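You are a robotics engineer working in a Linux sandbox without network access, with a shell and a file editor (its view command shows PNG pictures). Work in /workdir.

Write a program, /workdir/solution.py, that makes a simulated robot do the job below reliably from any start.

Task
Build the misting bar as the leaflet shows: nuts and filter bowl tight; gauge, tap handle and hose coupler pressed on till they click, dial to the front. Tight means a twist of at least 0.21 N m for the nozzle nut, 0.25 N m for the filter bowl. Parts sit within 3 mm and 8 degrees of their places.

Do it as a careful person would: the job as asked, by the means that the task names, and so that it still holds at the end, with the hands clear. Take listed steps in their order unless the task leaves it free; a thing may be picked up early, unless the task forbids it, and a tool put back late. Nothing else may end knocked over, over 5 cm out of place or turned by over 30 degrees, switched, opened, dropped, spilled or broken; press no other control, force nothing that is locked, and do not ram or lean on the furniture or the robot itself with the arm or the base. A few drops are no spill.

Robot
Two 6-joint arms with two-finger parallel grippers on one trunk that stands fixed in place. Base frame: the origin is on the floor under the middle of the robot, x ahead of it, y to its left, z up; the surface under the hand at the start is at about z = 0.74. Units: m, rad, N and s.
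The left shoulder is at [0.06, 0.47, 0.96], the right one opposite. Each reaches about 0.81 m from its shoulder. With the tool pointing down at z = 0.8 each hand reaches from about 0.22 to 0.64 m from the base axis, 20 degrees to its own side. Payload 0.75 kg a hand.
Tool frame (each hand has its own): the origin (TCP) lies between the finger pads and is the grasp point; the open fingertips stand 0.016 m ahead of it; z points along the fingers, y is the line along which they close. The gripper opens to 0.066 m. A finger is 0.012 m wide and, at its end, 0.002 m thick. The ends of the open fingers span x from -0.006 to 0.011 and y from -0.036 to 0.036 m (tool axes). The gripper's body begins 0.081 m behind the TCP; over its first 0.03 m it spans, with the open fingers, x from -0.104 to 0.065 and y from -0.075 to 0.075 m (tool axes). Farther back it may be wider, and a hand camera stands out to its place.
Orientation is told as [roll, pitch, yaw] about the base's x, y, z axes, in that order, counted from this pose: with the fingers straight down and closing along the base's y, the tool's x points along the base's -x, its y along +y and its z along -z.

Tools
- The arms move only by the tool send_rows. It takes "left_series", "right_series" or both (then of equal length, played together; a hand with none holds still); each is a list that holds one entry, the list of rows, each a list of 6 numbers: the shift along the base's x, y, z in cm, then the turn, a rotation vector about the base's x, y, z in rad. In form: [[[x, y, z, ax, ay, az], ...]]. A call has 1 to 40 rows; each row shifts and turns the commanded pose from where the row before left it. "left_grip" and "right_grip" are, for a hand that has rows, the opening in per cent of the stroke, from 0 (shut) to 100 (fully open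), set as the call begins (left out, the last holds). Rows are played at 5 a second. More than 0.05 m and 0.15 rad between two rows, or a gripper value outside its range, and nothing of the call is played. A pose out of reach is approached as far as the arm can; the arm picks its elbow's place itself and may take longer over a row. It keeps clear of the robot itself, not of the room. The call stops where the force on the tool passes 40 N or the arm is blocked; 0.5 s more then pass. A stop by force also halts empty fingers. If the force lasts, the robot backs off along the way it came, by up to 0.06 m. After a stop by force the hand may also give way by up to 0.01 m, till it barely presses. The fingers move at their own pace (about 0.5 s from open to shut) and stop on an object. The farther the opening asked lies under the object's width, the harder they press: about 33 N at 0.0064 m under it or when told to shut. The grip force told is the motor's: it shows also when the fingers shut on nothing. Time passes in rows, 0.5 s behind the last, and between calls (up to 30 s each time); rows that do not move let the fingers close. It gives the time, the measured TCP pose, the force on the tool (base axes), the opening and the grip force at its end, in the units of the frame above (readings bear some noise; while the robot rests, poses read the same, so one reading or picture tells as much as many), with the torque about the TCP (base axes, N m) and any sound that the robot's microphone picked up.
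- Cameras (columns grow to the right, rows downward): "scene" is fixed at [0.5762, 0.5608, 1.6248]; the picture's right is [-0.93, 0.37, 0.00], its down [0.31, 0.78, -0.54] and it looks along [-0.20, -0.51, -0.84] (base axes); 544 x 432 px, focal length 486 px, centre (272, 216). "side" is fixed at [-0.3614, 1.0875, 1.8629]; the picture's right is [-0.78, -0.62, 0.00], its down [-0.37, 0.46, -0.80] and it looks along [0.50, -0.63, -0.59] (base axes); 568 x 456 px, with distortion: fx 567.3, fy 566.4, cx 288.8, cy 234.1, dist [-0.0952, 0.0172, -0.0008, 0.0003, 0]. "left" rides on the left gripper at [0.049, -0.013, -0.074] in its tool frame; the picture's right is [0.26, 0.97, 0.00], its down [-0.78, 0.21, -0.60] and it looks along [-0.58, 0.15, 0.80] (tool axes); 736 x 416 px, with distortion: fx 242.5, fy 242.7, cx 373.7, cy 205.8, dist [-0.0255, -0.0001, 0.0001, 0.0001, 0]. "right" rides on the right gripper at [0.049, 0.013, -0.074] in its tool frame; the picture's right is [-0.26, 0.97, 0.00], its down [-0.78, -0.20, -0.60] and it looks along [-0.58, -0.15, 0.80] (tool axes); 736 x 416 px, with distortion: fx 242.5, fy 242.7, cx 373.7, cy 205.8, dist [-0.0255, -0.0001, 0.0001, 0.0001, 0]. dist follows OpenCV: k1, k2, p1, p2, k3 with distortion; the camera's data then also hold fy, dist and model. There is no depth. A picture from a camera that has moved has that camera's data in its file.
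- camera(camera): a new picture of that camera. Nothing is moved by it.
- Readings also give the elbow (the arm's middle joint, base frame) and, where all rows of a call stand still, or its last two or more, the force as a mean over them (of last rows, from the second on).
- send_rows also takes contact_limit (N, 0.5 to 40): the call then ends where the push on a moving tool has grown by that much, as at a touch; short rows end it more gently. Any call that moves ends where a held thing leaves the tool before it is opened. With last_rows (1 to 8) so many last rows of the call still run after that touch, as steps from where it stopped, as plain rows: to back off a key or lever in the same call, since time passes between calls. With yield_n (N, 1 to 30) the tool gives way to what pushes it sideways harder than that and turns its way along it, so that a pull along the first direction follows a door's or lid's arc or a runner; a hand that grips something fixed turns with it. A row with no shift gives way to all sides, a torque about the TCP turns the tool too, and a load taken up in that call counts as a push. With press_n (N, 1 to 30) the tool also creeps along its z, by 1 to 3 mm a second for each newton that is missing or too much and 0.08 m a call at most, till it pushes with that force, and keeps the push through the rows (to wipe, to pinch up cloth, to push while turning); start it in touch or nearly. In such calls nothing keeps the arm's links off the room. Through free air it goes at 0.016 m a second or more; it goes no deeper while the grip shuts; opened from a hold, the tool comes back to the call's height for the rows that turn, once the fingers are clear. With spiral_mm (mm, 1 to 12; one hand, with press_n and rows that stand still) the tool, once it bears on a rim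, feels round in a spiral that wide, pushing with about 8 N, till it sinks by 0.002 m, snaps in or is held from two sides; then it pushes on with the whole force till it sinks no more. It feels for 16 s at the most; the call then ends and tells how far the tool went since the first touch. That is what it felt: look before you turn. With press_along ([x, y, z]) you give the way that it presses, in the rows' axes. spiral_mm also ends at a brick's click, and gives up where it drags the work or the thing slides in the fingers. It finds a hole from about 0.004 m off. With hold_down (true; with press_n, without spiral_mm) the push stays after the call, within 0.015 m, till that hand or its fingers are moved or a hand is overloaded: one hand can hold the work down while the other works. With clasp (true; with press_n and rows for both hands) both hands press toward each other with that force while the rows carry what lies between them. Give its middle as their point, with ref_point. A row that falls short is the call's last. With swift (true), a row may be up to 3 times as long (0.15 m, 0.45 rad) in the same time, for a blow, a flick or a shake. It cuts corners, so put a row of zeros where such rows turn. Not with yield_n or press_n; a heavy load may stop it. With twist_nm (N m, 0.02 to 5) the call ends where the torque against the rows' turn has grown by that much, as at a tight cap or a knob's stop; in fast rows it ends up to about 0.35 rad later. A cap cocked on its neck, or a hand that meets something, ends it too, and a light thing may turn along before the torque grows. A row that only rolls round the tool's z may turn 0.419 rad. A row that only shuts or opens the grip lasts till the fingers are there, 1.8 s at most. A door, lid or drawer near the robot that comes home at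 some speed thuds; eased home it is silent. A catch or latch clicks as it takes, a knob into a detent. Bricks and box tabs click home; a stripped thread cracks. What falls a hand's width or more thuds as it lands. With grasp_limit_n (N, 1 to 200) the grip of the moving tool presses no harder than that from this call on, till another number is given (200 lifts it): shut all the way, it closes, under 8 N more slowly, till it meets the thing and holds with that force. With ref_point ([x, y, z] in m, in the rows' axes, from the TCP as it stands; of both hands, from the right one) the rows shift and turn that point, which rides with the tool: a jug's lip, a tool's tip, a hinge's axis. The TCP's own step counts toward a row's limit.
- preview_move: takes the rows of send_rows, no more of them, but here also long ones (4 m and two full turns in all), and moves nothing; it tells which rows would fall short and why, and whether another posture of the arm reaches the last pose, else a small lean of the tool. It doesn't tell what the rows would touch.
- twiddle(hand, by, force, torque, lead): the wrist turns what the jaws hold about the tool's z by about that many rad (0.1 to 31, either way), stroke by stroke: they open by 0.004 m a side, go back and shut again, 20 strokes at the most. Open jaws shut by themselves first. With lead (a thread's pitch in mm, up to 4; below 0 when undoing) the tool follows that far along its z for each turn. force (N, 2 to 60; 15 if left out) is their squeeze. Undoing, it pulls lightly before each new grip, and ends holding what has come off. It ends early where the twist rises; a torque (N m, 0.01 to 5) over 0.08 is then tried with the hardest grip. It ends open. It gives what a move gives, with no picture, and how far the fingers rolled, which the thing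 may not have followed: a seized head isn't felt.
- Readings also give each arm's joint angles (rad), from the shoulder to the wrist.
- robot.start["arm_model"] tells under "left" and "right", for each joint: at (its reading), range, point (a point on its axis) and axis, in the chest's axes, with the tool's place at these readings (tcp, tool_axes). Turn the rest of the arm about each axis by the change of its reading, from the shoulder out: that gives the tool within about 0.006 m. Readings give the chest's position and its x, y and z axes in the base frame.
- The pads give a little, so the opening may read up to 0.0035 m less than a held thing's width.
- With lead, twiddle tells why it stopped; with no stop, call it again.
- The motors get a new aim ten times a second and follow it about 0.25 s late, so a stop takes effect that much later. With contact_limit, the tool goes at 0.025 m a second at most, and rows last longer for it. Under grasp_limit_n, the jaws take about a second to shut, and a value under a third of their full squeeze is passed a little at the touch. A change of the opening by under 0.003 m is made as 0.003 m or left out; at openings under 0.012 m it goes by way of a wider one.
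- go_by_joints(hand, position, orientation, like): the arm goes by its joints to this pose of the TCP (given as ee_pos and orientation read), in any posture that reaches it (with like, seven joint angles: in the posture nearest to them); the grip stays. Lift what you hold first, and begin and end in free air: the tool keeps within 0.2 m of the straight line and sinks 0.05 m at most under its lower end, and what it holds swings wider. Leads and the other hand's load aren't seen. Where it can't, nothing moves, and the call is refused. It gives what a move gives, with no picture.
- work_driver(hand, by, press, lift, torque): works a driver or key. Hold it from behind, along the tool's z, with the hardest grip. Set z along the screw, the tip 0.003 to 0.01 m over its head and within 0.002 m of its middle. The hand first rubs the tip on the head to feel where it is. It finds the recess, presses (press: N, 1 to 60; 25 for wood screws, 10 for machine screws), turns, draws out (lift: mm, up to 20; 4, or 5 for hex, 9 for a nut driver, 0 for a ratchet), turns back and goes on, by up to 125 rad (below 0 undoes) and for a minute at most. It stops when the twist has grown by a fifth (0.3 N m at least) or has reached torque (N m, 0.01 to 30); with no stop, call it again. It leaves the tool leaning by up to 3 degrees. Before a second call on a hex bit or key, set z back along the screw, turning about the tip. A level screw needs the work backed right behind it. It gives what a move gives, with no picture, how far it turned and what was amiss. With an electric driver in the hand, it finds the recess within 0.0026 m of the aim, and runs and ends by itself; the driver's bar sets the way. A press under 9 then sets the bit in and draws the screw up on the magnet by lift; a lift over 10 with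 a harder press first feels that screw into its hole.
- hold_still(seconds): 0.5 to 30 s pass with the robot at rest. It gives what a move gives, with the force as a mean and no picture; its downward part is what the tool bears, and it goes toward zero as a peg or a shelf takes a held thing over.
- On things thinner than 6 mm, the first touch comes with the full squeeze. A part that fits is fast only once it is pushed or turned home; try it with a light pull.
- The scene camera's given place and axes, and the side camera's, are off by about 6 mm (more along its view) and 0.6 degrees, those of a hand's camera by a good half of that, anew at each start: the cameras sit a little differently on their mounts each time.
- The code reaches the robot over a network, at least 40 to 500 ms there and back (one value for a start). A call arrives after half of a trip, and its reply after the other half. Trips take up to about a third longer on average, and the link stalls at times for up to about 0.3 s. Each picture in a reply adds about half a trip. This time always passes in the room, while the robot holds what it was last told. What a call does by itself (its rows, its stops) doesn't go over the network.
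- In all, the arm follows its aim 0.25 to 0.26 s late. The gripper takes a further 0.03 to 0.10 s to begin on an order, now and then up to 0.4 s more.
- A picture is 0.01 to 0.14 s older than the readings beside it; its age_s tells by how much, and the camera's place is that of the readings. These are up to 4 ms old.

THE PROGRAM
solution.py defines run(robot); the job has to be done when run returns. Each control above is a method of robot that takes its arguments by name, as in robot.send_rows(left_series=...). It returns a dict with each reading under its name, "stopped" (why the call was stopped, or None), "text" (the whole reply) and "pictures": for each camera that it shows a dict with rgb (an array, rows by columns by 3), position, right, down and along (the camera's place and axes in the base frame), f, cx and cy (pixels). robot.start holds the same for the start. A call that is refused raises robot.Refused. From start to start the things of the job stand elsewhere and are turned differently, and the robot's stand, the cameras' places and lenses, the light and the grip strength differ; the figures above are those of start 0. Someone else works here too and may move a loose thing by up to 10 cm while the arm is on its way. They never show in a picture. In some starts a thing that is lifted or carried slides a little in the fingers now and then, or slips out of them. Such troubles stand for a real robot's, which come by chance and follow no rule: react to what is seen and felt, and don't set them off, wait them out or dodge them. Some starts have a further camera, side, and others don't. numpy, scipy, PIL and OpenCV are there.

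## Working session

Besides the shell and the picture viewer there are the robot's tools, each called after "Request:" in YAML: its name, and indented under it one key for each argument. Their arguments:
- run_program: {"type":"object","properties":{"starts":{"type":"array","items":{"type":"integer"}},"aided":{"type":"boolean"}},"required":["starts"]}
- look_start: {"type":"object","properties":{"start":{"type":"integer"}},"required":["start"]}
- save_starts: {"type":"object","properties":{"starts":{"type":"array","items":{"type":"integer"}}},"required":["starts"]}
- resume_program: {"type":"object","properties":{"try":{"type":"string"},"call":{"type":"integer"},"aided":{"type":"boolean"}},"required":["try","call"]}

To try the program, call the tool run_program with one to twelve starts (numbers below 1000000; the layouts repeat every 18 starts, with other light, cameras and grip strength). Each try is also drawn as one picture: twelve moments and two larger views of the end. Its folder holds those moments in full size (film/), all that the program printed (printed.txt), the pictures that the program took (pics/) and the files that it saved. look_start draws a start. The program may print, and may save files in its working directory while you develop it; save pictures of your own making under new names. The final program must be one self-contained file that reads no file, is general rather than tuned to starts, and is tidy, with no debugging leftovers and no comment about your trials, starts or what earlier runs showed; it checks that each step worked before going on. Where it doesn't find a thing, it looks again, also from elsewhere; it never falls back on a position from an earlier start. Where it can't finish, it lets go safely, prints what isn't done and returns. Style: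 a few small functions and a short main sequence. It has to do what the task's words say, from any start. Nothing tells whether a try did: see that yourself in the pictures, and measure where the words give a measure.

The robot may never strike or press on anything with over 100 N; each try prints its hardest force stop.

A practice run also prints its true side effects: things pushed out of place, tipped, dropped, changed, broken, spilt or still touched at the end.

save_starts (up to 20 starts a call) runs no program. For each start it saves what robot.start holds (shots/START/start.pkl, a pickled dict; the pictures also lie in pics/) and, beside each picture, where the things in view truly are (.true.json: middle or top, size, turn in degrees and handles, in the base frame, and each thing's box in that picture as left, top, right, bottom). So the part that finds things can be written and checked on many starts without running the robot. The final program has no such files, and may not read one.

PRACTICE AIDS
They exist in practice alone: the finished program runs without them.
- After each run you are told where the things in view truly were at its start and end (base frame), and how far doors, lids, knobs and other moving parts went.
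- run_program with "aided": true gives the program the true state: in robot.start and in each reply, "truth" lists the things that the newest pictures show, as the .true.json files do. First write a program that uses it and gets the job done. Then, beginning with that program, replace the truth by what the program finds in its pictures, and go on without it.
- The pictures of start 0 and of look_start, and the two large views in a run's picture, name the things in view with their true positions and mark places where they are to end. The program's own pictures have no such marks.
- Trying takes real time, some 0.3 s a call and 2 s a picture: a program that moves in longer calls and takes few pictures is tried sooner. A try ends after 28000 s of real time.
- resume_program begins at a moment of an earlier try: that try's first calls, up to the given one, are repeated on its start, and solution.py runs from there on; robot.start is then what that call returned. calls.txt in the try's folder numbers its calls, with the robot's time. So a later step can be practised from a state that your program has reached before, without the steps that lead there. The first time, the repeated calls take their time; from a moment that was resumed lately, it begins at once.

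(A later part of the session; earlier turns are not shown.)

```bash
cd /workdir; wc -l src/*.py; cat src/a_base.py src/b_model.py
```

```text
  223 src/a_base.py
   84 src/b_model.py
   97 src/b_parts.py
  184 src/c_vision.py
   76 src/d_arm.py
  144 src/e_find.py
  196 src/f_move.py
   84 src/g_plan.py
  133 src/h_bench.py
  363 src/i_job.py
 1584 total
"""Builds the misting bar: finds each part with the hand cameras, fits it and checks it.

All places are in the bench frame: origin under the manifold's middle on the mat, axes as the base's.
"""
from functools import partial

import cv2
import numpy as np

MM = 1e-3
UP = np.array([0., 0., 1.])
SIDE = {'left': 1, 'right': -1}


# ---------------------------------------------------------------- poses

def rot(w):
    return cv2.Rodrigues(np.asarray(w, float))[0]


def rotvec(R):
    w = np.array([R[2, 1] - R[1, 2], R[0, 2] - R[2, 0], R[1, 0] - R[0, 1]]) / 2
    s, c = np.linalg.norm(w), (np.trace(R) - 1) / 2
    if s < 1e-3 and c < 0:
        return cv2.Rodrigues(np.array(R))[0].ravel()
    return w * np.arctan2(s, c) / max(s, 1e-12)


def rx(a):
    return rot([a, 0, 0])


def ry(a):
    return rot([0, a, 0])


def rz(a):
    return rot([0, 0, a])


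def pose(R=np.eye(3), p=(0, 0, 0)):
    M = np.eye(4)
    M[:3, :3], M[:3, 3] = R, p
    return M


def inv(M):
    return pose(M[:3, :3].T, -M[:3, :3].T @ M[:3, 3])


def apply(M, X):
    return np.asarray(X) @ M[:3, :3].T + M[:3, 3]


def shifted(M, d):
    return pose(M[:3, :3], M[:3, 3] + d)


def twist(x, centre):
    """The shift x[:3] with the turn x[3:] about a centre."""
    R = rot(x[3:])
    return pose(R, centre + x[:3] - R @ centre)


def offset(A, B):
    """The twist about B's origin that brings B to A."""
    return np.r_[A[:3, 3] - B[:3, 3], rotvec(A[:3, :3] @ B[:3, :3].T)]


def norm(v):
    return np.linalg.norm(v, axis=-1)


def unit(v):
    return v / np.maximum(norm(v), 1e-12)[..., None]


def angle(a, b):
    return np.arccos(np.clip(unit(a) @ unit(b), -1, 1))


# ---------------------------------------------------------------- arm kinematics (base frame)

DOWN = np.diag([-1., 1., -1.])
UPPER_ARM, FOREARM, HAND = np.array([0.06, 0, 0.3]), 0.3, 0.2
JOINT_LOW = np.array([-3., -1.7, 0.38, -2.9, 0.12, -2.95])
JOINT_HIGH = np.array([3., 1.2, 2.75, 2.9, 2.1, 2.95])


def shoulder(hand):
    return np.array([0.06, 0.47 * SIDE[hand], 0.96])


def forward(hand, q):
    """Tool pose, and a point on and the direction of each joint's axis."""
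    A = rz(q[0])
    B = A @ ry(q[1])
    C = B @ ry(q[2])
    D = C @ rz(q[3])
    F = D @ ry(q[4])
    start = shoulder(hand)
    elbow = start + B @ UPPER_ARM
    wrist = elbow + C[:, 2] * FOREARM
    return (pose(F @ rz(q[5]), wrist + F[:, 2] * HAND), np.array([start, start, elbow, wrist, wrist, wrist]),
            np.array([UP, A[:, 1], B[:, 1], C[:, 2], D[:, 1], F[:, 2]]))


def inverse(hand, M):
    """Joint angles for a tool pose; the arm is stretched toward a pose out of reach."""
    w = M[:3, 3] - M[:3, 2] * HAND - shoulder(hand)
    upper, crank = norm(UPPER_ARM), np.arctan2(UPPER_ARM[0], UPPER_ARM[2])
    bend = np.arccos(np.clip((w @ w - upper ** 2 - FOREARM ** 2) / (2 * upper * FOREARM), -1, 1))
    waist = np.arctan2(w[1], w[0])
    lift = (np.arctan2(norm(w[:2]), w[2]) - crank
            - np.arctan2(FOREARM * np.sin(bend), upper + FOREARM * np.cos(bend)))
    R = (rz(waist) @ ry(lift + bend + crank)).T @ M[:3, :3]
    return np.array([waist, lift, bend + crank, np.arctan2(R[1, 2], R[0, 2]),
                     np.arccos(np.clip(R[2, 2], -1, 1)), np.arctan2(R[2, 1], -R[2, 0])])


# ---------------------------------------------------------------- shapes

class Shape:
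    """Convex solids, each (round, pose, half sizes, colour); a round one is a cone's frustum along its z."""

    def __init__(self, solids):
        self.solids = solids
        self.round, self.pose, self.size, self.rgb = (np.array(column) for column in zip(*solids))
        self.radius = np.where(self.round, np.hypot(self.size[:, :2].max(1), self.size[:, 2]), norm(self.size))

    def at(self, M):
        return Shape([(rnd, M @ P, size, rgb) for rnd, P, size, rgb in self.solids])

    def __add__(self, other):
        return Shape(self.solids + other.solids) if other else self

    def points(self, j, U):
        """Points of the solids j, given in coordinates that run from -1 to 1 across each."""
        z = self.size[j]
        r = (z[:, 0] + z[:, 1] + (z[:, 1] - z[:, 0]) * U[:, 2]) / 2
        P = U * np.where(self.round[j, None], np.c_[r, r, z[:, 2]], z)
        return np.einsum('kab,kb->ka', self.pose[j, :3, :3], P) + self.pose[j, :3, 3]

    def distance(self, X, within=0.03):
        """Least signed distance of the points X from the solids."""
        i, j = np.nonzero(norm(X[:, None] - self.pose[:, :3, 3]) < self.radius + within)
        p, z = np.einsum('kab,ka->kb', self.pose[j, :3, :3], X[i] - self.pose[j, :3, 3]), self.size[j]
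        r = (z[:, 0] + z[:, 1] + (z[:, 1] - z[:, 0]) * np.clip(p[:, 2] / z[:, 2], -1, 1)) / 2
        d = np.abs(p) - z
        d[self.round[j], :2] = np.c_[norm(p[:, :2]) - r, 0 * r - 1][self.round[j]]
        return (norm(np.maximum(d, 0)) + np.minimum(d.max(1), 0)).min(initial=within)

    def cast(self, eye, D):
        """Nearest solid (or -1), its distance and its normal along the unit rays D."""
        v = self.pose[:, :3, 3] - eye
        gap = norm(v) ** 2 - self.radius ** 2
        i, j = np.nonzero(D @ v.T >= np.where(gap > 0, np.sqrt(np.abs(gap)), -np.inf))
        R, z, rnd, k = self.pose[:, :3, :3], self.size[j], self.round[j], np.arange(len(i))
        p, d = np.einsum('jab,ja->jb', R, -v)[j], np.einsum('kab,ka->kb', R[j], D[i])
        d = np.where(np.abs(d) < 1e-9, 1e-9, d)
        enter, leave = (-np.sign(d) * z - p) / d, (np.sign(d) * z - p) / d
        face = np.where(rnd, 2, enter.argmax(1))
        t, n = enter[k, face], np.zeros_like(d)
        n[k, face] = -np.sign(d[k, face])
        taper = (z[:, 1] - z[:, 0]) / (2 * z[:, 2])
        r = (z[:, 0] + z[:, 1]) / 2 + taper * p[:, 2]
        a = d[:, 0] ** 2 + d[:, 1] ** 2 - (taper * d[:, 2]) ** 2
        b = p[:, 0] * d[:, 0] + p[:, 1] * d[:, 1] - taper * d[:, 2] * r
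        c = p[:, 0] ** 2 + p[:, 1] ** 2 - r * r
        cap, root = (a * t + 2 * b) * t + c <= 0, (-b - np.sqrt(np.maximum(b * b - a * c, 0))) / a
        wall = rnd & ~cap & (b * b > a * c) & (root >= t) & (root <= leave[:, 2])
        hit = np.where(rnd, cap | wall, t < leave.min(1))
        t = np.where(wall, root, t)
        n[wall] = unit(np.c_[unit((p + t[:, None] * d)[wall, :2]), -taper[wall]])
        k = k[hit & (t > 0)]
        k = k[np.argsort(-t[k])]
        who, far, N = np.full(len(D), -1), np.full(len(D), 9.), np.zeros((len(D), 3))
        who[i[k]], far[i[k]], N[i[k]] = j[k], t[k], np.einsum('kab,kb->ka', R[j[k]], n[k])
        return who, far, N

    def outline(self, eye, gap):
        """Points on the solids' edges and limbs as seen from eye: solid, coordinates, and those of a neighbour."""
        found = []
        for j, (rnd, M, z, _) in enumerate(self.solids):
            e = (eye - M[:3, 3]) @ M[:3, :3]
            step, flat = gap * max(norm(e) - self.radius[j] / 2, 0.1), z[2] < 0.2 * MM

            def ticks(half):
                n = max(1, int(2 * half / step))
                return ((np.arange(n) + .5) * 2 / n - 1)[:, None] + [0, 1e-3]

            if rnd:
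                for side in (1,) if flat else (-1, 1):
                    a = ticks(max(np.pi * z[max(side, 0)], 4 * step)) * np.pi
                    found.append((j, np.dstack([np.cos(a), np.sin(a), 0 * a + side])))
                c = (z[0] + z[1] + (z[1] - z[0]) * e[2] / z[2]) / 2 / max(norm(e[:2]), 1e-9)
                if abs(c) < 1 and z[2] > step / 4:
                    t = ticks(z[2])
                    for a in np.arctan2(e[1], e[0]) + np.arccos(c) * np.array([-1, 1]):
                        found.append((j, np.dstack([0 * t + np.cos(a), 0 * t + np.sin(a), t])))
                continue
            for k in range(2 if flat else 3):
                t, m, n = ticks(z[k]), (k + 1) % 3, (k + 2) % 3
                for a, b in (-1, -1), (-1, 1), (1, -1), (1, 1):
                    if (a * e[m] > z[m] or b * e[n] > z[n]) and not (flat and (b, a)[k] < 0):
                        found.append((j, np.roll(np.dstack([t, 0 * t + a, 0 * t + b]), k, 2)))
        U = np.concatenate([u for _, u in found])
        return np.concatenate([np.full(len(u), j) for j, u in found]), U[:, 0], U[:, 1]


def box(centre, size, rgb, yaw=0.):
    """A box, in millimetres."""
    return [(False, pose(rz(yaw), np.array(centre) * MM), np.array(size) * MM / 2, rgb)]


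def turned(rgb, *profile, at=(0, 0, 0), axis=np.eye(3)):
    """A turned body from (height, diameter) pairs, in millimetres."""
    return [(True, pose(axis, (at + axis[:, 2] * (z0 + z1) / 2) * MM), np.array([d0, d1, z1 - z0]) * MM / 2, rgb)
            for (z0, d0), (z1, d1) in zip(profile, profile[1:]) if z1 > z0]


def disc(rgb, z, diameter, **place):
    return turned(rgb, (z, diameter), (z + 0.1, diameter), **place)


# ---------------------------------------------------------------- the bench and the hand (mm)

MAT, TABLE, STEEL, LABEL = (104, 135, 143), (125, 132, 134), (168, 171, 172), (80, 125, 75)
WHITE, GREY, MESH, HOLE = (203, 204, 204), (148, 156, 156), (105, 115, 118), (75, 78, 78)
BLACK, DARK, BRASS, GLASS = (52, 57, 59), (11, 12, 12), (160, 132, 52), (100, 121, 137)
ORANGE, BLUE, GREEN, LIME = (208, 115, 48), (52, 93, 195), (78, 162, 90), (110, 195, 62)
RED, YELLOW = (185, 67, 60), (202, 185, 60)
ALONG_Y, FACING_FRONT = rx(-np.pi / 2), ry(-np.pi / 2)
OUTLET_Y = (211.8, 153.8, 95.8, 37.8)
FILTER_Y, GAUGE_Y, TAP_Y, SPIGOT_Y = -35., -104.9, -160.9, -214.8
TABLE_Z = -7.5


def manifold(bands):
    s = box((0, 0, 4), (79.1, 478.7, 8.1), (100, 130, 138)) + box((0, 0, 8.1), (79.1, 478.7, .1), STEEL)
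    s += box((-28.6, 124.9, 8.2), (15.7, 149.6, .2), LABEL)
    s += turned(WHITE, (-215, 25), (228, 25), (228, 27.5), (236.5, 27.5), at=(0, 0, 25.8), axis=ALONG_Y)
    for y, band in zip(OUTLET_Y, bands):
        at = (0, y, 0)
        s += turned(WHITE, (26, 18), (39, 26.8), (46.3, 26.8), (46.3, 22.4), (59.4, 22.4), at=at)
        s += turned(band, (39.1, 27.4), (46.1, 27.4), at=at) + disc(HOLE, 59.4, 13.4, at=at)
    at = (0, FILTER_Y, 0)
    s += turned(BLACK, (12, 46.6), (40.8, 46.6), (40.8, 53.6), (46.6, 53.6), (46.6, 41.6), (59.2, 41.6), at=at)
    s += disc(DARK, 59.2, 26.6, at=at)
    at = (0, GAUGE_Y, 0)
    s += turned(WHITE, (25.8, 27.1), (39.8, 27.1), (39.8, 21), (54.6, 21), at=at) + disc(HOLE, 54.6, 9.8, at=at)
    s += turned(BRASS, (12, 31.9), (40.4, 31.9), (48.7, 17.2), at=(0, TAP_Y, 0))
    s += box((0, TAP_Y, 52.9), (4.8, 8.9, 8.4), GREY)
    s += turned(WHITE, (14, 29.1), (44.8, 29.1), at=(0, SPIGOT_Y, 0))
    s += turned(BRASS, (44.8, 14.2), (62.4, 14.2), at=(0, SPIGOT_Y, 0))
    for y in 182.7, 66.7, -132.9:
        s += box((0, y, 23.1), (29.8, 8.6, 30.1), BLACK)
    return Shape(s)


def table():
    s = box((90, 0, TABLE_Z - 10), (700, 1300, 20), TABLE) + box((-49.8, 0, -3.8), (340, 879.8, 7.4), MAT)
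    for y, width, top, hole in (285, 30.3, 22, 13), (342, 26.4, 10, 8.4):
        s += box((-35, y, top / 2), (220.7, width, top), WHITE)
        for x in -125, -65, -5, 55:
            s += disc(HOLE, top, hole, at=(x, y, 0))
    for x in -46, -14:
        s += box((x, -300, 4.7), (6, 64, 9.5), WHITE)
    s += box((-29.9, -385.2, 8.1), (30.1, 30.1, 16.2), WHITE) + disc(HOLE, 16.2, 9.5, at=(-29.9, -385.2, 0))
    return Shape(s)


FIXTURES = table()
MOUNT = {'left': pose(rot([-0.5445, -0.4191, 1.263]), [0.0487, -0.0127, -0.074]),
         'right': pose(rot([-0.4489, -0.5835, 1.7597]), [0.0485, 0.0133, -0.0748])}
STROKE = 0.066
PINCH = np.array([3.2, 0, 12]) * MM
FINGER_EDGES = np.array([[(-1.3, -0.1, 15.85), (-25.2, 6.6, -49.6)], [(-1.3, -0.1, 15.85), (7.3, 0, 16)],
                         [(8.4, 2, 16), (19.6, 26.3, -39.6)]])
FINGER_WEDGE = np.array([(-1.3, 0, 16), (8.4, 0, 16), (8.4, 2, 16), (-1.3, 2, 16),
                         (-25.2, 6.6, -50), (19.6, 5.6, -39.6), (19.6, 26.3, -39.6), (-21.5, 26.3, -39.6)])
FINGER_BASE = np.array([(x, y, z) for y in (6.5, 26.5) for x, z in (
    (19, -38), (28, -45), (31, -53), (29, -62), (23, -68), (23, -85), (-28, -85), (-28, -56), (-25, -49))])


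def both_fingers(points, opening):
    """Points of one finger (mm, y from its tip's face) for each of the two, in the tool frame."""
    return [(points * MM + [0, opening / 2, 0]) * [1, side, 1] for side in (-1, 1)]


def skin(corners, n):
    """Points on the edges and inside of a block given by two faces of four corners each."""
    a, b, c = (t[..., None] for t in np.meshgrid(*[np.linspace(0, 1, k) for k in n], indexing='ij'))
    low, high = ((1 - b) * ((1 - a) * f[0] + a * f[1]) + b * ((1 - a) * f[3] + a * f[2]) for f in (corners[:4], corners[4:]))
    return ((1 - c) * low + c * high).reshape(-1, 3)


def block(x0, x1, y0, y1, z0, z1, n):
    return skin(np.array([(x, y, z) for z in (z0, z1) for x, y in ((x0, y0), (x1, y0), (x1, y1), (x0, y1))]), n)


FINGER_TIP = skin(FINGER_WEDGE, (4, 2, 15))
FINGER_ROOT = block(-28, 30, 6.5, 27, -48, -78, (4, 2, 3))
PALM = np.r_[block(-104, 65, -75, 75, -81, -140, (9, 8, 2)), block(35, 72, -38, 38, -62, -81, (3, 5, 1)),
             block(-45, 45, -45, 45, -185, -240, (2, 2, 2))] * MM
BEHIND = Shape(box((250, 190, 55), (190, 300, 125), GREY)
               + [(False, pose(ry(0.42), (0.275, -0.19, 0.135)), np.array([0.04, 0.255, 0.175]), GREY)])
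```

```bash
cd /workdir; cat src/b_parts.py src/c_vision.py
```

```text
# ---------------------------------------------------------------- the parts (mm, z up as fitted, origin at the foot)

LEANS = np.radians([0, 12, 24, 34, 42, 50, 57, 64, 77, 90, 103, 120, 140])


def pinching(point, lean, yaw=0.):
    """The tool's pose when it pinches a point, leaning about the closing line."""
    R = rz(yaw) @ ry(-lean) @ DOWN
    return pose(R, point - R @ PINCH)


class Grasp:
    """A way to hold a part: the tool's pose on it, the width between the fingers, how far they open, and a price."""

    def __init__(self, G, width, room, price):
        self.G, self.width, self.opening, self.price = G, width * MM, min((width + room) * MM, STROKE), price


def pinches(point, width, turn=np.eye(3), leans=np.r_[LEANS, -LEANS[1:]], price=0.):
    """The grasps across a width at a point of a part: at all leans, and for tight spots shallower and narrower."""
    return [Grasp(pose(turn, np.array(point) * MM) @ pinching(np.zeros(3), lean) @ pose(p=-UP * shallow * MM),
                  width, room, price + extra)
            for lean in leans for shallow, room, extra in ((0, 15, 0), (2.5, 10, 0.8), (4.5, 7, 3))]


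def endwise(length):
    """The grasps across the two ends of a lying part."""
    return pinches((0, 0, length / 2), length, rx(np.pi / 2), [0], 1)


class Kind:
    """A kind of part: its shape, the colour that it is found by, the tilts at which it rests and its grasps."""

    def __init__(self, name, solids, colour, tilts, grasps, symmetry=0):
        self.name, self.shape, self.colour, self.grasps = name, Shape(solids), colour, grasps
        self.symmetry = symmetry
        self.spins = np.array([pose(rz(2 * np.pi * k / (symmetry or 24))) for k in range(symmetry or 24)])
        self.hull = np.concatenate([self.shape.points(*self.shape.outline(eye, 0.01)[:2])
                                    for eye in np.array([[.2, .2, .2], [-.2, -.2, -.2]])])
        self.height = self.hull[:, 2].max()
        self.middle = UP * self.height / 2
        self.extent = norm(self.hull - self.middle).max()
        self.key_height = min(self.height / 2, 15 * MM)
        self.rests, self.stands, self.holders = self.tilted(tilts), self.tilted(tilts), []

    def tilted(self, tilts):
        """The part's turns at these tilts and all headings, each with its middle's height over the ground."""
        turns = [rz(yaw) @ ry(tilt) for tilt in np.radians(tilts)
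                 for yaw in (np.arange(18) * np.pi / 9 if self.symmetry or abs(np.sin(tilt)) > 0.1 else [0])]
        return [(R, -((self.hull - self.middle) @ R[2]).min()) for R in turns]

    def turn_between(self, A, B):
        """The angle between two poses, leaving out turns that the part's symmetry hides."""
        if not self.symmetry:
            return angle(A[:3, 2], B[:3, 2])
        return min(norm(offset(spun, B)[3:]) for spun in A @ self.spins)

    def levelled(self, M):
        """The same pose of a round part with its y axis level."""
        return M if self.symmetry else M @ pose(rz(np.arctan2(M[2, 1], M[2, 0]) * (abs(M[2, 2]) < 0.99)))


def nozzle(name, rgb):
    return Kind(name, turned(rgb, (0, 5.6), (1, 7.7), (6.1, 7.7), (6.1, 18.9), (9, 18.9), (9, 12.9), (21.4, 12.9),
                             (25.1, 8.9)) + disc(WHITE, 25.1, 5), rgb, (0, 43, 103), pinches((0, 0, 16.5), 12.9) + endwise(25.1))


STRAINER = Kind('tip strainer', turned(MESH, (0, 9.7), (1.6, 11.9), (19.5, 11.9))
                + turned(GREEN, (19.5, 18.9), (28.3, 18.9)) + disc((27, 58, 30), 28.3, 9.2),
                GREEN, (0, 50, 80, 180), pinches((0, 0, 24.5), 18.9) + endwise(28.3))
NOZZLES = {ORANGE: nozzle('orange nozzle', ORANGE), BLUE: nozzle('blue nozzle', BLUE)}
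NUT = Kind('nozzle nut', turned(BLACK, (0, 31.5), (18.6, 31.5), (18.6, 30.3), (23.6, 30.3), (25.3, 27.5))
           + disc(DARK, 25.3, 14.2), BLACK, (0, 90), pinches((0, 0, 12), 31) + endwise(25.3))
RING = Kind('sealing ring', sum((turned(RED, (-4, 5.4), (4, 5.4), at=rz(a) @ [23.65, 0, 2.3], axis=rz(a) @ ALONG_Y)
                                 for a in np.arange(20) * np.pi / 10), []),
            RED, (0,), pinches((0, 23.5, 3.5), 4)[::3] + pinches((0, -23.5, 3.5), 4)[::3])
SCREEN = Kind('filter screen', turned(YELLOW, (0, 25.5), (5.6, 25.5)) + turned(MESH, (5.6, 23.5), (47.6, 23.5))
              + turned(YELLOW, (47.6, 25.5), (53.2, 25.5)) + disc((45, 45, 30), 53.2, 17.5)
              + disc((45, 45, 30), -0.1, 17.5), YELLOW, (0, 90), pinches((0, 0, 42), 25) + endwise(53.2))
BOWL = Kind('filter bowl', turned(BLACK, (0, 53.9), (11.4, 53.9)) + turned(GLASS, (11.4, 46.2), (53, 46.2), (56, 43.6)),
            BLACK, (0, 90), pinches((0, 0, 40), 46.2))
GAUGE = Kind('gauge', turned(BRASS, (0, 8.1), (12.5, 8.1), (12.5, 14.9), (22, 14.9))
             + turned(BLACK, (-10.5, 41.4), (10.7, 41.4), at=(0, 0, 42.5), axis=FACING_FRONT)
             + disc(WHITE, 10.7, 38.1, at=(0, 0, 42.5), axis=FACING_FRONT),
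             BLACK, (0, 90, -90), pinches((0, 0, 42.5), 41.4) + pinches((0, 0, 42.5), 41.4, rz(np.pi))
             + sum((pinches((0, 0, 42.5), 41.4, rx(a), [np.pi / 2, -np.pi / 2], 1) for a in (-.9, -.45, .45, .9)), []), 1)
HANDLE = Kind('tap handle', box((0, 0, 6), (12.8, 18, 12), RED) + box((0, 0, 17.8), (9, 43.3, 11.6), RED),
              RED, (0, 98), pinches((0, 0, 18), 9, rz(np.pi / 2))
              + sum((pinches((x, 0, 17.8), 43.3, price=1)[::3] for x in (-3, 0, 3)), []), 2)
COUPLER = Kind('hose coupler', turned(LIME, (0, 28.5), (23, 28.5))
               + turned(GREY, (23, 28.2), (30, 23.4), (30, 11.7), (49, 11.7)), LIME, (0, 90), pinches((0, 0, 15), 28) + endwise(49))
RING.rests.append((np.eye(3), 12 * MM))
HANDLE.stands += HANDLE.tilted([14])
GAUGE.stands = GAUGE.tilted([90, -90])
GAUGE.holders = [pose(rz(yaw), np.array([-29.9, -385.2, 3.7]) * MM) for yaw in np.arange(12) * np.pi / 6]


# ---------------------------------------------------------------- vision

OPPONENT = np.array([[.2, .2, .2], [.8, -.8, 0], [.4, .4, -.8]], np.float32)


def is_mat(rgb):
    r, g, b = np.moveaxis(rgb, -1, 0)
    return (g > 1.12 * r) & (b > 1.1 * r) & (np.abs(b - g) < 0.22 * g) & (g > 45) & (g < 2 * r)


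def shade(shape, who, normals):
    return shape.rgb[who] * (0.67 + 0.33 * np.maximum(normals[:, 2:], -0.3))


class View:
    """A picture, white-balanced on the mat, with its camera's pose."""

    def __init__(self, picture, C):
        self.lens = {key: value for key, value in picture.items() if key != 'rgb'}
        self.C = C
        rgb = cv2.GaussianBlur(np.asarray(picture['rgb'], np.float32), (0, 0), 0.7)
        mat = rgb[::3, ::3][is_mat(rgb[::3, ::3])]
        self.rgb = rgb * (MAT / np.median(mat, 0)).astype(np.float32) if len(mat) > 300 else rgb
        self.free = np.ones(rgb.shape[:2], np.uint8)

    def distort(self, xy):
        k1, k2, p1, p2 = self.lens.get('dist', np.zeros(4))[:4]
        x, y = xy[..., 0], xy[..., 1]
        r2 = x * x + y * y
        g = 1 + r2 * (k1 + r2 * k2)
        return np.stack([x * g + 2 * p1 * x * y + p2 * (r2 + 2 * x * x),
                         y * g + p1 * (r2 + 2 * y * y) + 2 * p2 * x * y], -1)

    def scale(self):
        return np.array([self.lens['f'], self.lens.get('fy', self.lens['f'])]), (self.lens['cx'], self.lens['cy'])

    def pixels(self, X, C=None):
        Y, (f, centre) = apply(inv(self.C if C is None else C), X), self.scale()
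        uv = self.distort(Y[..., :2] / np.maximum(Y[..., 2:], 0.35 * norm(Y)[..., None])) * f + centre
        return np.where(Y[..., 2:] > 0.35 * norm(Y)[..., None], uv, -999.)

    def rays(self, uv):
        f, centre = self.scale()
        xy = seen = (uv - centre) / f
        for _ in range(6):
            xy = xy + seen - self.distort(xy)
        return unit(np.c_[xy, np.ones(len(xy))]) @ self.C[:3, :3].T

    @staticmethod
    def sample(image, uv):
        flat = uv.reshape(-1, 2).astype(np.float32)
        grid = np.pad(flat, ((0, 1024 - len(flat) % 1024), (0, 0))).reshape(-1, 1024, 2)
        out = cv2.remap(image, grid[..., 0], grid[..., 1], cv2.INTER_LINEAR)
        return out.reshape(-1, *image.shape[2:])[:len(flat)].reshape(uv.shape[:-1] + image.shape[2:])

    def shows(self, uv):
        return self.sample(self.free, uv) > 0

    def hide_fingers(self, mount, opening):
        """Takes the hand's own fingers out of the picture's usable part."""
        f, centre = self.scale()
        for corners in both_fingers(FINGER_WEDGE, opening) + both_fingers(FINGER_BASE, opening):
            chords = corners[:, None, None] + np.linspace(0, 1, 12)[:, None] * (corners - corners[:, None])[:, :, None]
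            Y = apply(inv(mount), chords.reshape(-1, 3))
            xy = (Y[:, :2] / Y[:, 2:])[Y[:, 2] > 0.3 * norm(Y)]
            hull = cv2.convexHull(xy.astype(np.float32))[:, 0]
            ring = hull[:, None] + np.linspace(0, 1, 8)[:, None] * (np.roll(hull, -1, 0) - hull)[:, None]
            cv2.fillPoly(self.free, [np.round(self.distort(ring.reshape(-1, 2)) * f + centre).astype(np.int32)], 0)
        self.free = cv2.erode(self.free, np.ones((3, 3), np.uint8))

    def normals(self, X, neighbours):
        return unit(self.pixels(neighbours) - self.pixels(X))[:, ::-1] * [1, -1]

    def edges(self, shape, others=None, gap=0.025):
        """The shape's visible edge points, their normals in the picture and the colour step due across them."""
        eye, scene = self.C[:3, 3], shape + others
        j, U, beside = shape.outline(eye, gap)
        keep = self.shows(self.pixels(shape.points(j, U)))
        j, U, X, beside = j[keep], U[keep], shape.points(j, U)[keep], shape.points(j, beside)[keep]
        uv, n = self.pixels(X), self.normals(X, beside)
        who, far, N = scene.cast(eye, self.rays(np.r_[uv - 0.8 * n, uv + 0.8 * n]))
        before, after = (shade(scene, who, N) @ OPPONENT.T).reshape(2, -1, 3)
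        who, far, step = who.reshape(2, -1), far.reshape(2, -1) - norm(X - eye), after - before
        keep = (((who == j) & (np.abs(far) < 8 * MM)).any(0) & ((far > -2 * MM) | (who == j)).all(0)
                & (who >= 0).all(0) & (norm(step) > 12))
        self.last_outline = j[keep], U[keep]  # DEV
        return X[keep], n[keep], step[keep]

    def search(self, X, n, step, span):
        """For each edge point, how far along n the colour step most like the one due lies, and a weight."""
        t = np.arange(-span - 2, span + 3)
        uv, along_edge = self.pixels(X)[:, None] + t[:, None] * n[:, None], n[:, None, ::-1] * [1, -1]
        profile = sum(self.sample(self.rgb, uv + k * along_edge) for k in (-1, 0, 1)) @ OPPONENT.T / 3
        change, free = profile[:, 2:] - profile[:, :-2], self.shows(uv)
        size, like = norm(change), np.einsum('ktc,kc->kt', change, unit(step))
        merit = np.minimum(like ** 2 / (size + 1e-6) / norm(step)[:, None] * 2, 1) * (like > 0.6 * size)
        merit = (merit * (free[:, 2:] & free[:, :-2]))[:, 1:-1]
        merit *= (size[:, 1:-1] >= size[:, 2:]) & (size[:, 1:-1] >= size[:, :-2])
        best, k = (merit * np.exp(-0.5 * (t[2:-2] / span) ** 2)).argmax(1), np.arange(len(X))
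        left, peak, right = size[k, best], size[k, best + 1], size[k, best + 2]
        fraction = np.clip(0.5 * (left - right) / np.minimum(left - 2 * peak + right, -1e-6), -.5, .5)
        return t[best + 2] + fraction, np.where((merit[k, best] > 0.2) & (peak > 4), np.minimum(peak / 15, 1), 0)

    def slopes(self, X, n, centre):
        """How the points move along n in the picture under a twist about the centre."""
        uv = self.pixels(X)
        g = np.stack([((self.pixels(X + 1e-5 * e) - uv) * n).sum(1) / 1e-5 for e in np.eye(3)], 1)
        return np.c_[g, np.cross(X - centre, g)]


def align(views, edges_of, centre, prior, spans):
    """The twist about the centre that lays model edges on those in the views.

    edges_of(view, motion) gives the edges of the moved model; prior is the twist's information matrix.
    Returns the motion, the information that the pictures gave, and the share and number of edge points met."""
    motion, known = np.eye(4), []
    for k, span in enumerate(spans):
        if k % 2 == 0:
            known = [(apply(inv(motion), X), n, step) for X, n, step in (edges_of(v, motion) for v in views)]
        pivot, rows = apply(motion, centre), []
        for view, (X, n, step) in zip(views, known):
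            X = apply(motion, X)
            rows.append(np.c_[view.slopes(X, n, pivot), np.transpose(view.search(X, n, step, span))])
        J, d, w = np.split(np.concatenate(rows), [6, 7], 1)
        d, w, x = d[:, 0], w[:, 0], np.zeros(6)
        moved = np.r_[pivot - centre, rotvec(motion[:3, :3])]
        for width in span / np.array([2, 3, 4, 5]):
            weight = w / (1 + ((d - J @ x) / width) ** 2) ** 2 / (2 * width) ** 2
            information = J.T @ (J * weight[:, None])
            x = np.linalg.solve(information + prior, J.T @ (weight * d) - prior @ moved)
        motion = twist(x, pivot) @ motion
    met = ((w > 0) & (np.abs(d - J @ x) < 1)).sum()
    return motion, information, met / max(len(d), 1), met


def spread(shift, turn):
    """The information matrix of a pose known to within these deviations."""
    return np.diag(1 / np.r_[np.broadcast_to(shift, 3), np.broadcast_to(turn, 3)] ** 2)


def find_mount(pictures, hand):
    """The hand camera's pose in the tool frame, from the fingers' edges in (picture, opening) pairs."""
    views = [View(picture, MOUNT[hand]) for picture, _ in pictures]
    openings = {id(view): opening for view, (_, opening) in zip(views, pictures)}

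    def edges_of(view, motion):
        found = []
        for lines, side in zip(both_fingers(FINGER_EDGES, openings[id(view)]), (-1, 1)):
            middle = apply(motion, [3 * MM, side * (openings[id(view)] / 2 + 3 * MM), -15 * MM])
            for (a, b), t in zip(apply(motion, lines), ((.05, .8, 14), (.25, .75, 4), (.06, .7, 14))):
                X = a + np.linspace(*t)[:, None] * (b - a)
                n = view.normals(X, X + 1e-3 * (b - a))
                found.append(np.c_[X, n * np.sign(((view.pixels(X) - view.pixels(middle)) * n).sum(1))[:, None]])
        X, n = np.split(np.concatenate(found), [3], 1)
        return X, n, np.tile([45., -20, -5], (len(X), 1))

    motion = align(views, edges_of, MOUNT[hand][:3, 3], spread(4 * MM, 0.007), (26, 16, 10, 5, 3, 3))[0]
    return inv(motion) @ MOUNT[hand]


def find_bench(view, shape):
    """A rough camera pose, by matching the mat's pattern seen from above with the bench's."""
    def grid(xs, ys):
        return np.stack(np.broadcast_arrays(xs[:, None], ys[None], 0.), -1)

    cell = 8 * MM
    xs, ys = np.arange(-34, 23) * cell, np.arange(-62, 63) * cell
    model = grid(xs, ys)
    who = shape.cast(UP * 50, unit(model.reshape(-1, 3) - UP * 50))[0].reshape(model.shape[:2])
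    pattern = np.where(who == 1, 1, np.where(who == 0, -1, -2)).astype(np.float32)
    seen = np.where(is_mat(view.rgb), 1, -1).astype(np.float32) * view.free
    ground, eye, ranked = grid(np.arange(-54, 43) * cell, np.arange(-92, 93) * cell), view.C[:3, 3], []
    for roll in np.radians([-7, -3.5, 0, 3.5, 7]):
        for pitch in np.radians([-7, -3.5, 0, 3.5, 7]):
            for yaw in np.radians(np.arange(-18, 19, 3)):
                C = twist(np.array([0, 0, 0, roll, pitch, yaw]), eye) @ view.C
                above = view.sample(seen, view.pixels(ground, C))
                match = cv2.matchTemplate(above, pattern, cv2.TM_CCORR)
                i, k = np.unravel_index(match.argmax(), match.shape)
                cover = np.abs(above[i:i + len(xs), k:k + len(ys)] * pattern).sum()
                ranked.append((2.5 * match[i, k] - 1.5 * cover, shifted(C, model[0, 0] - ground[i, k])))
    return [C for _, C in sorted(ranked, key=lambda entry: -entry[0])[:6]]
```

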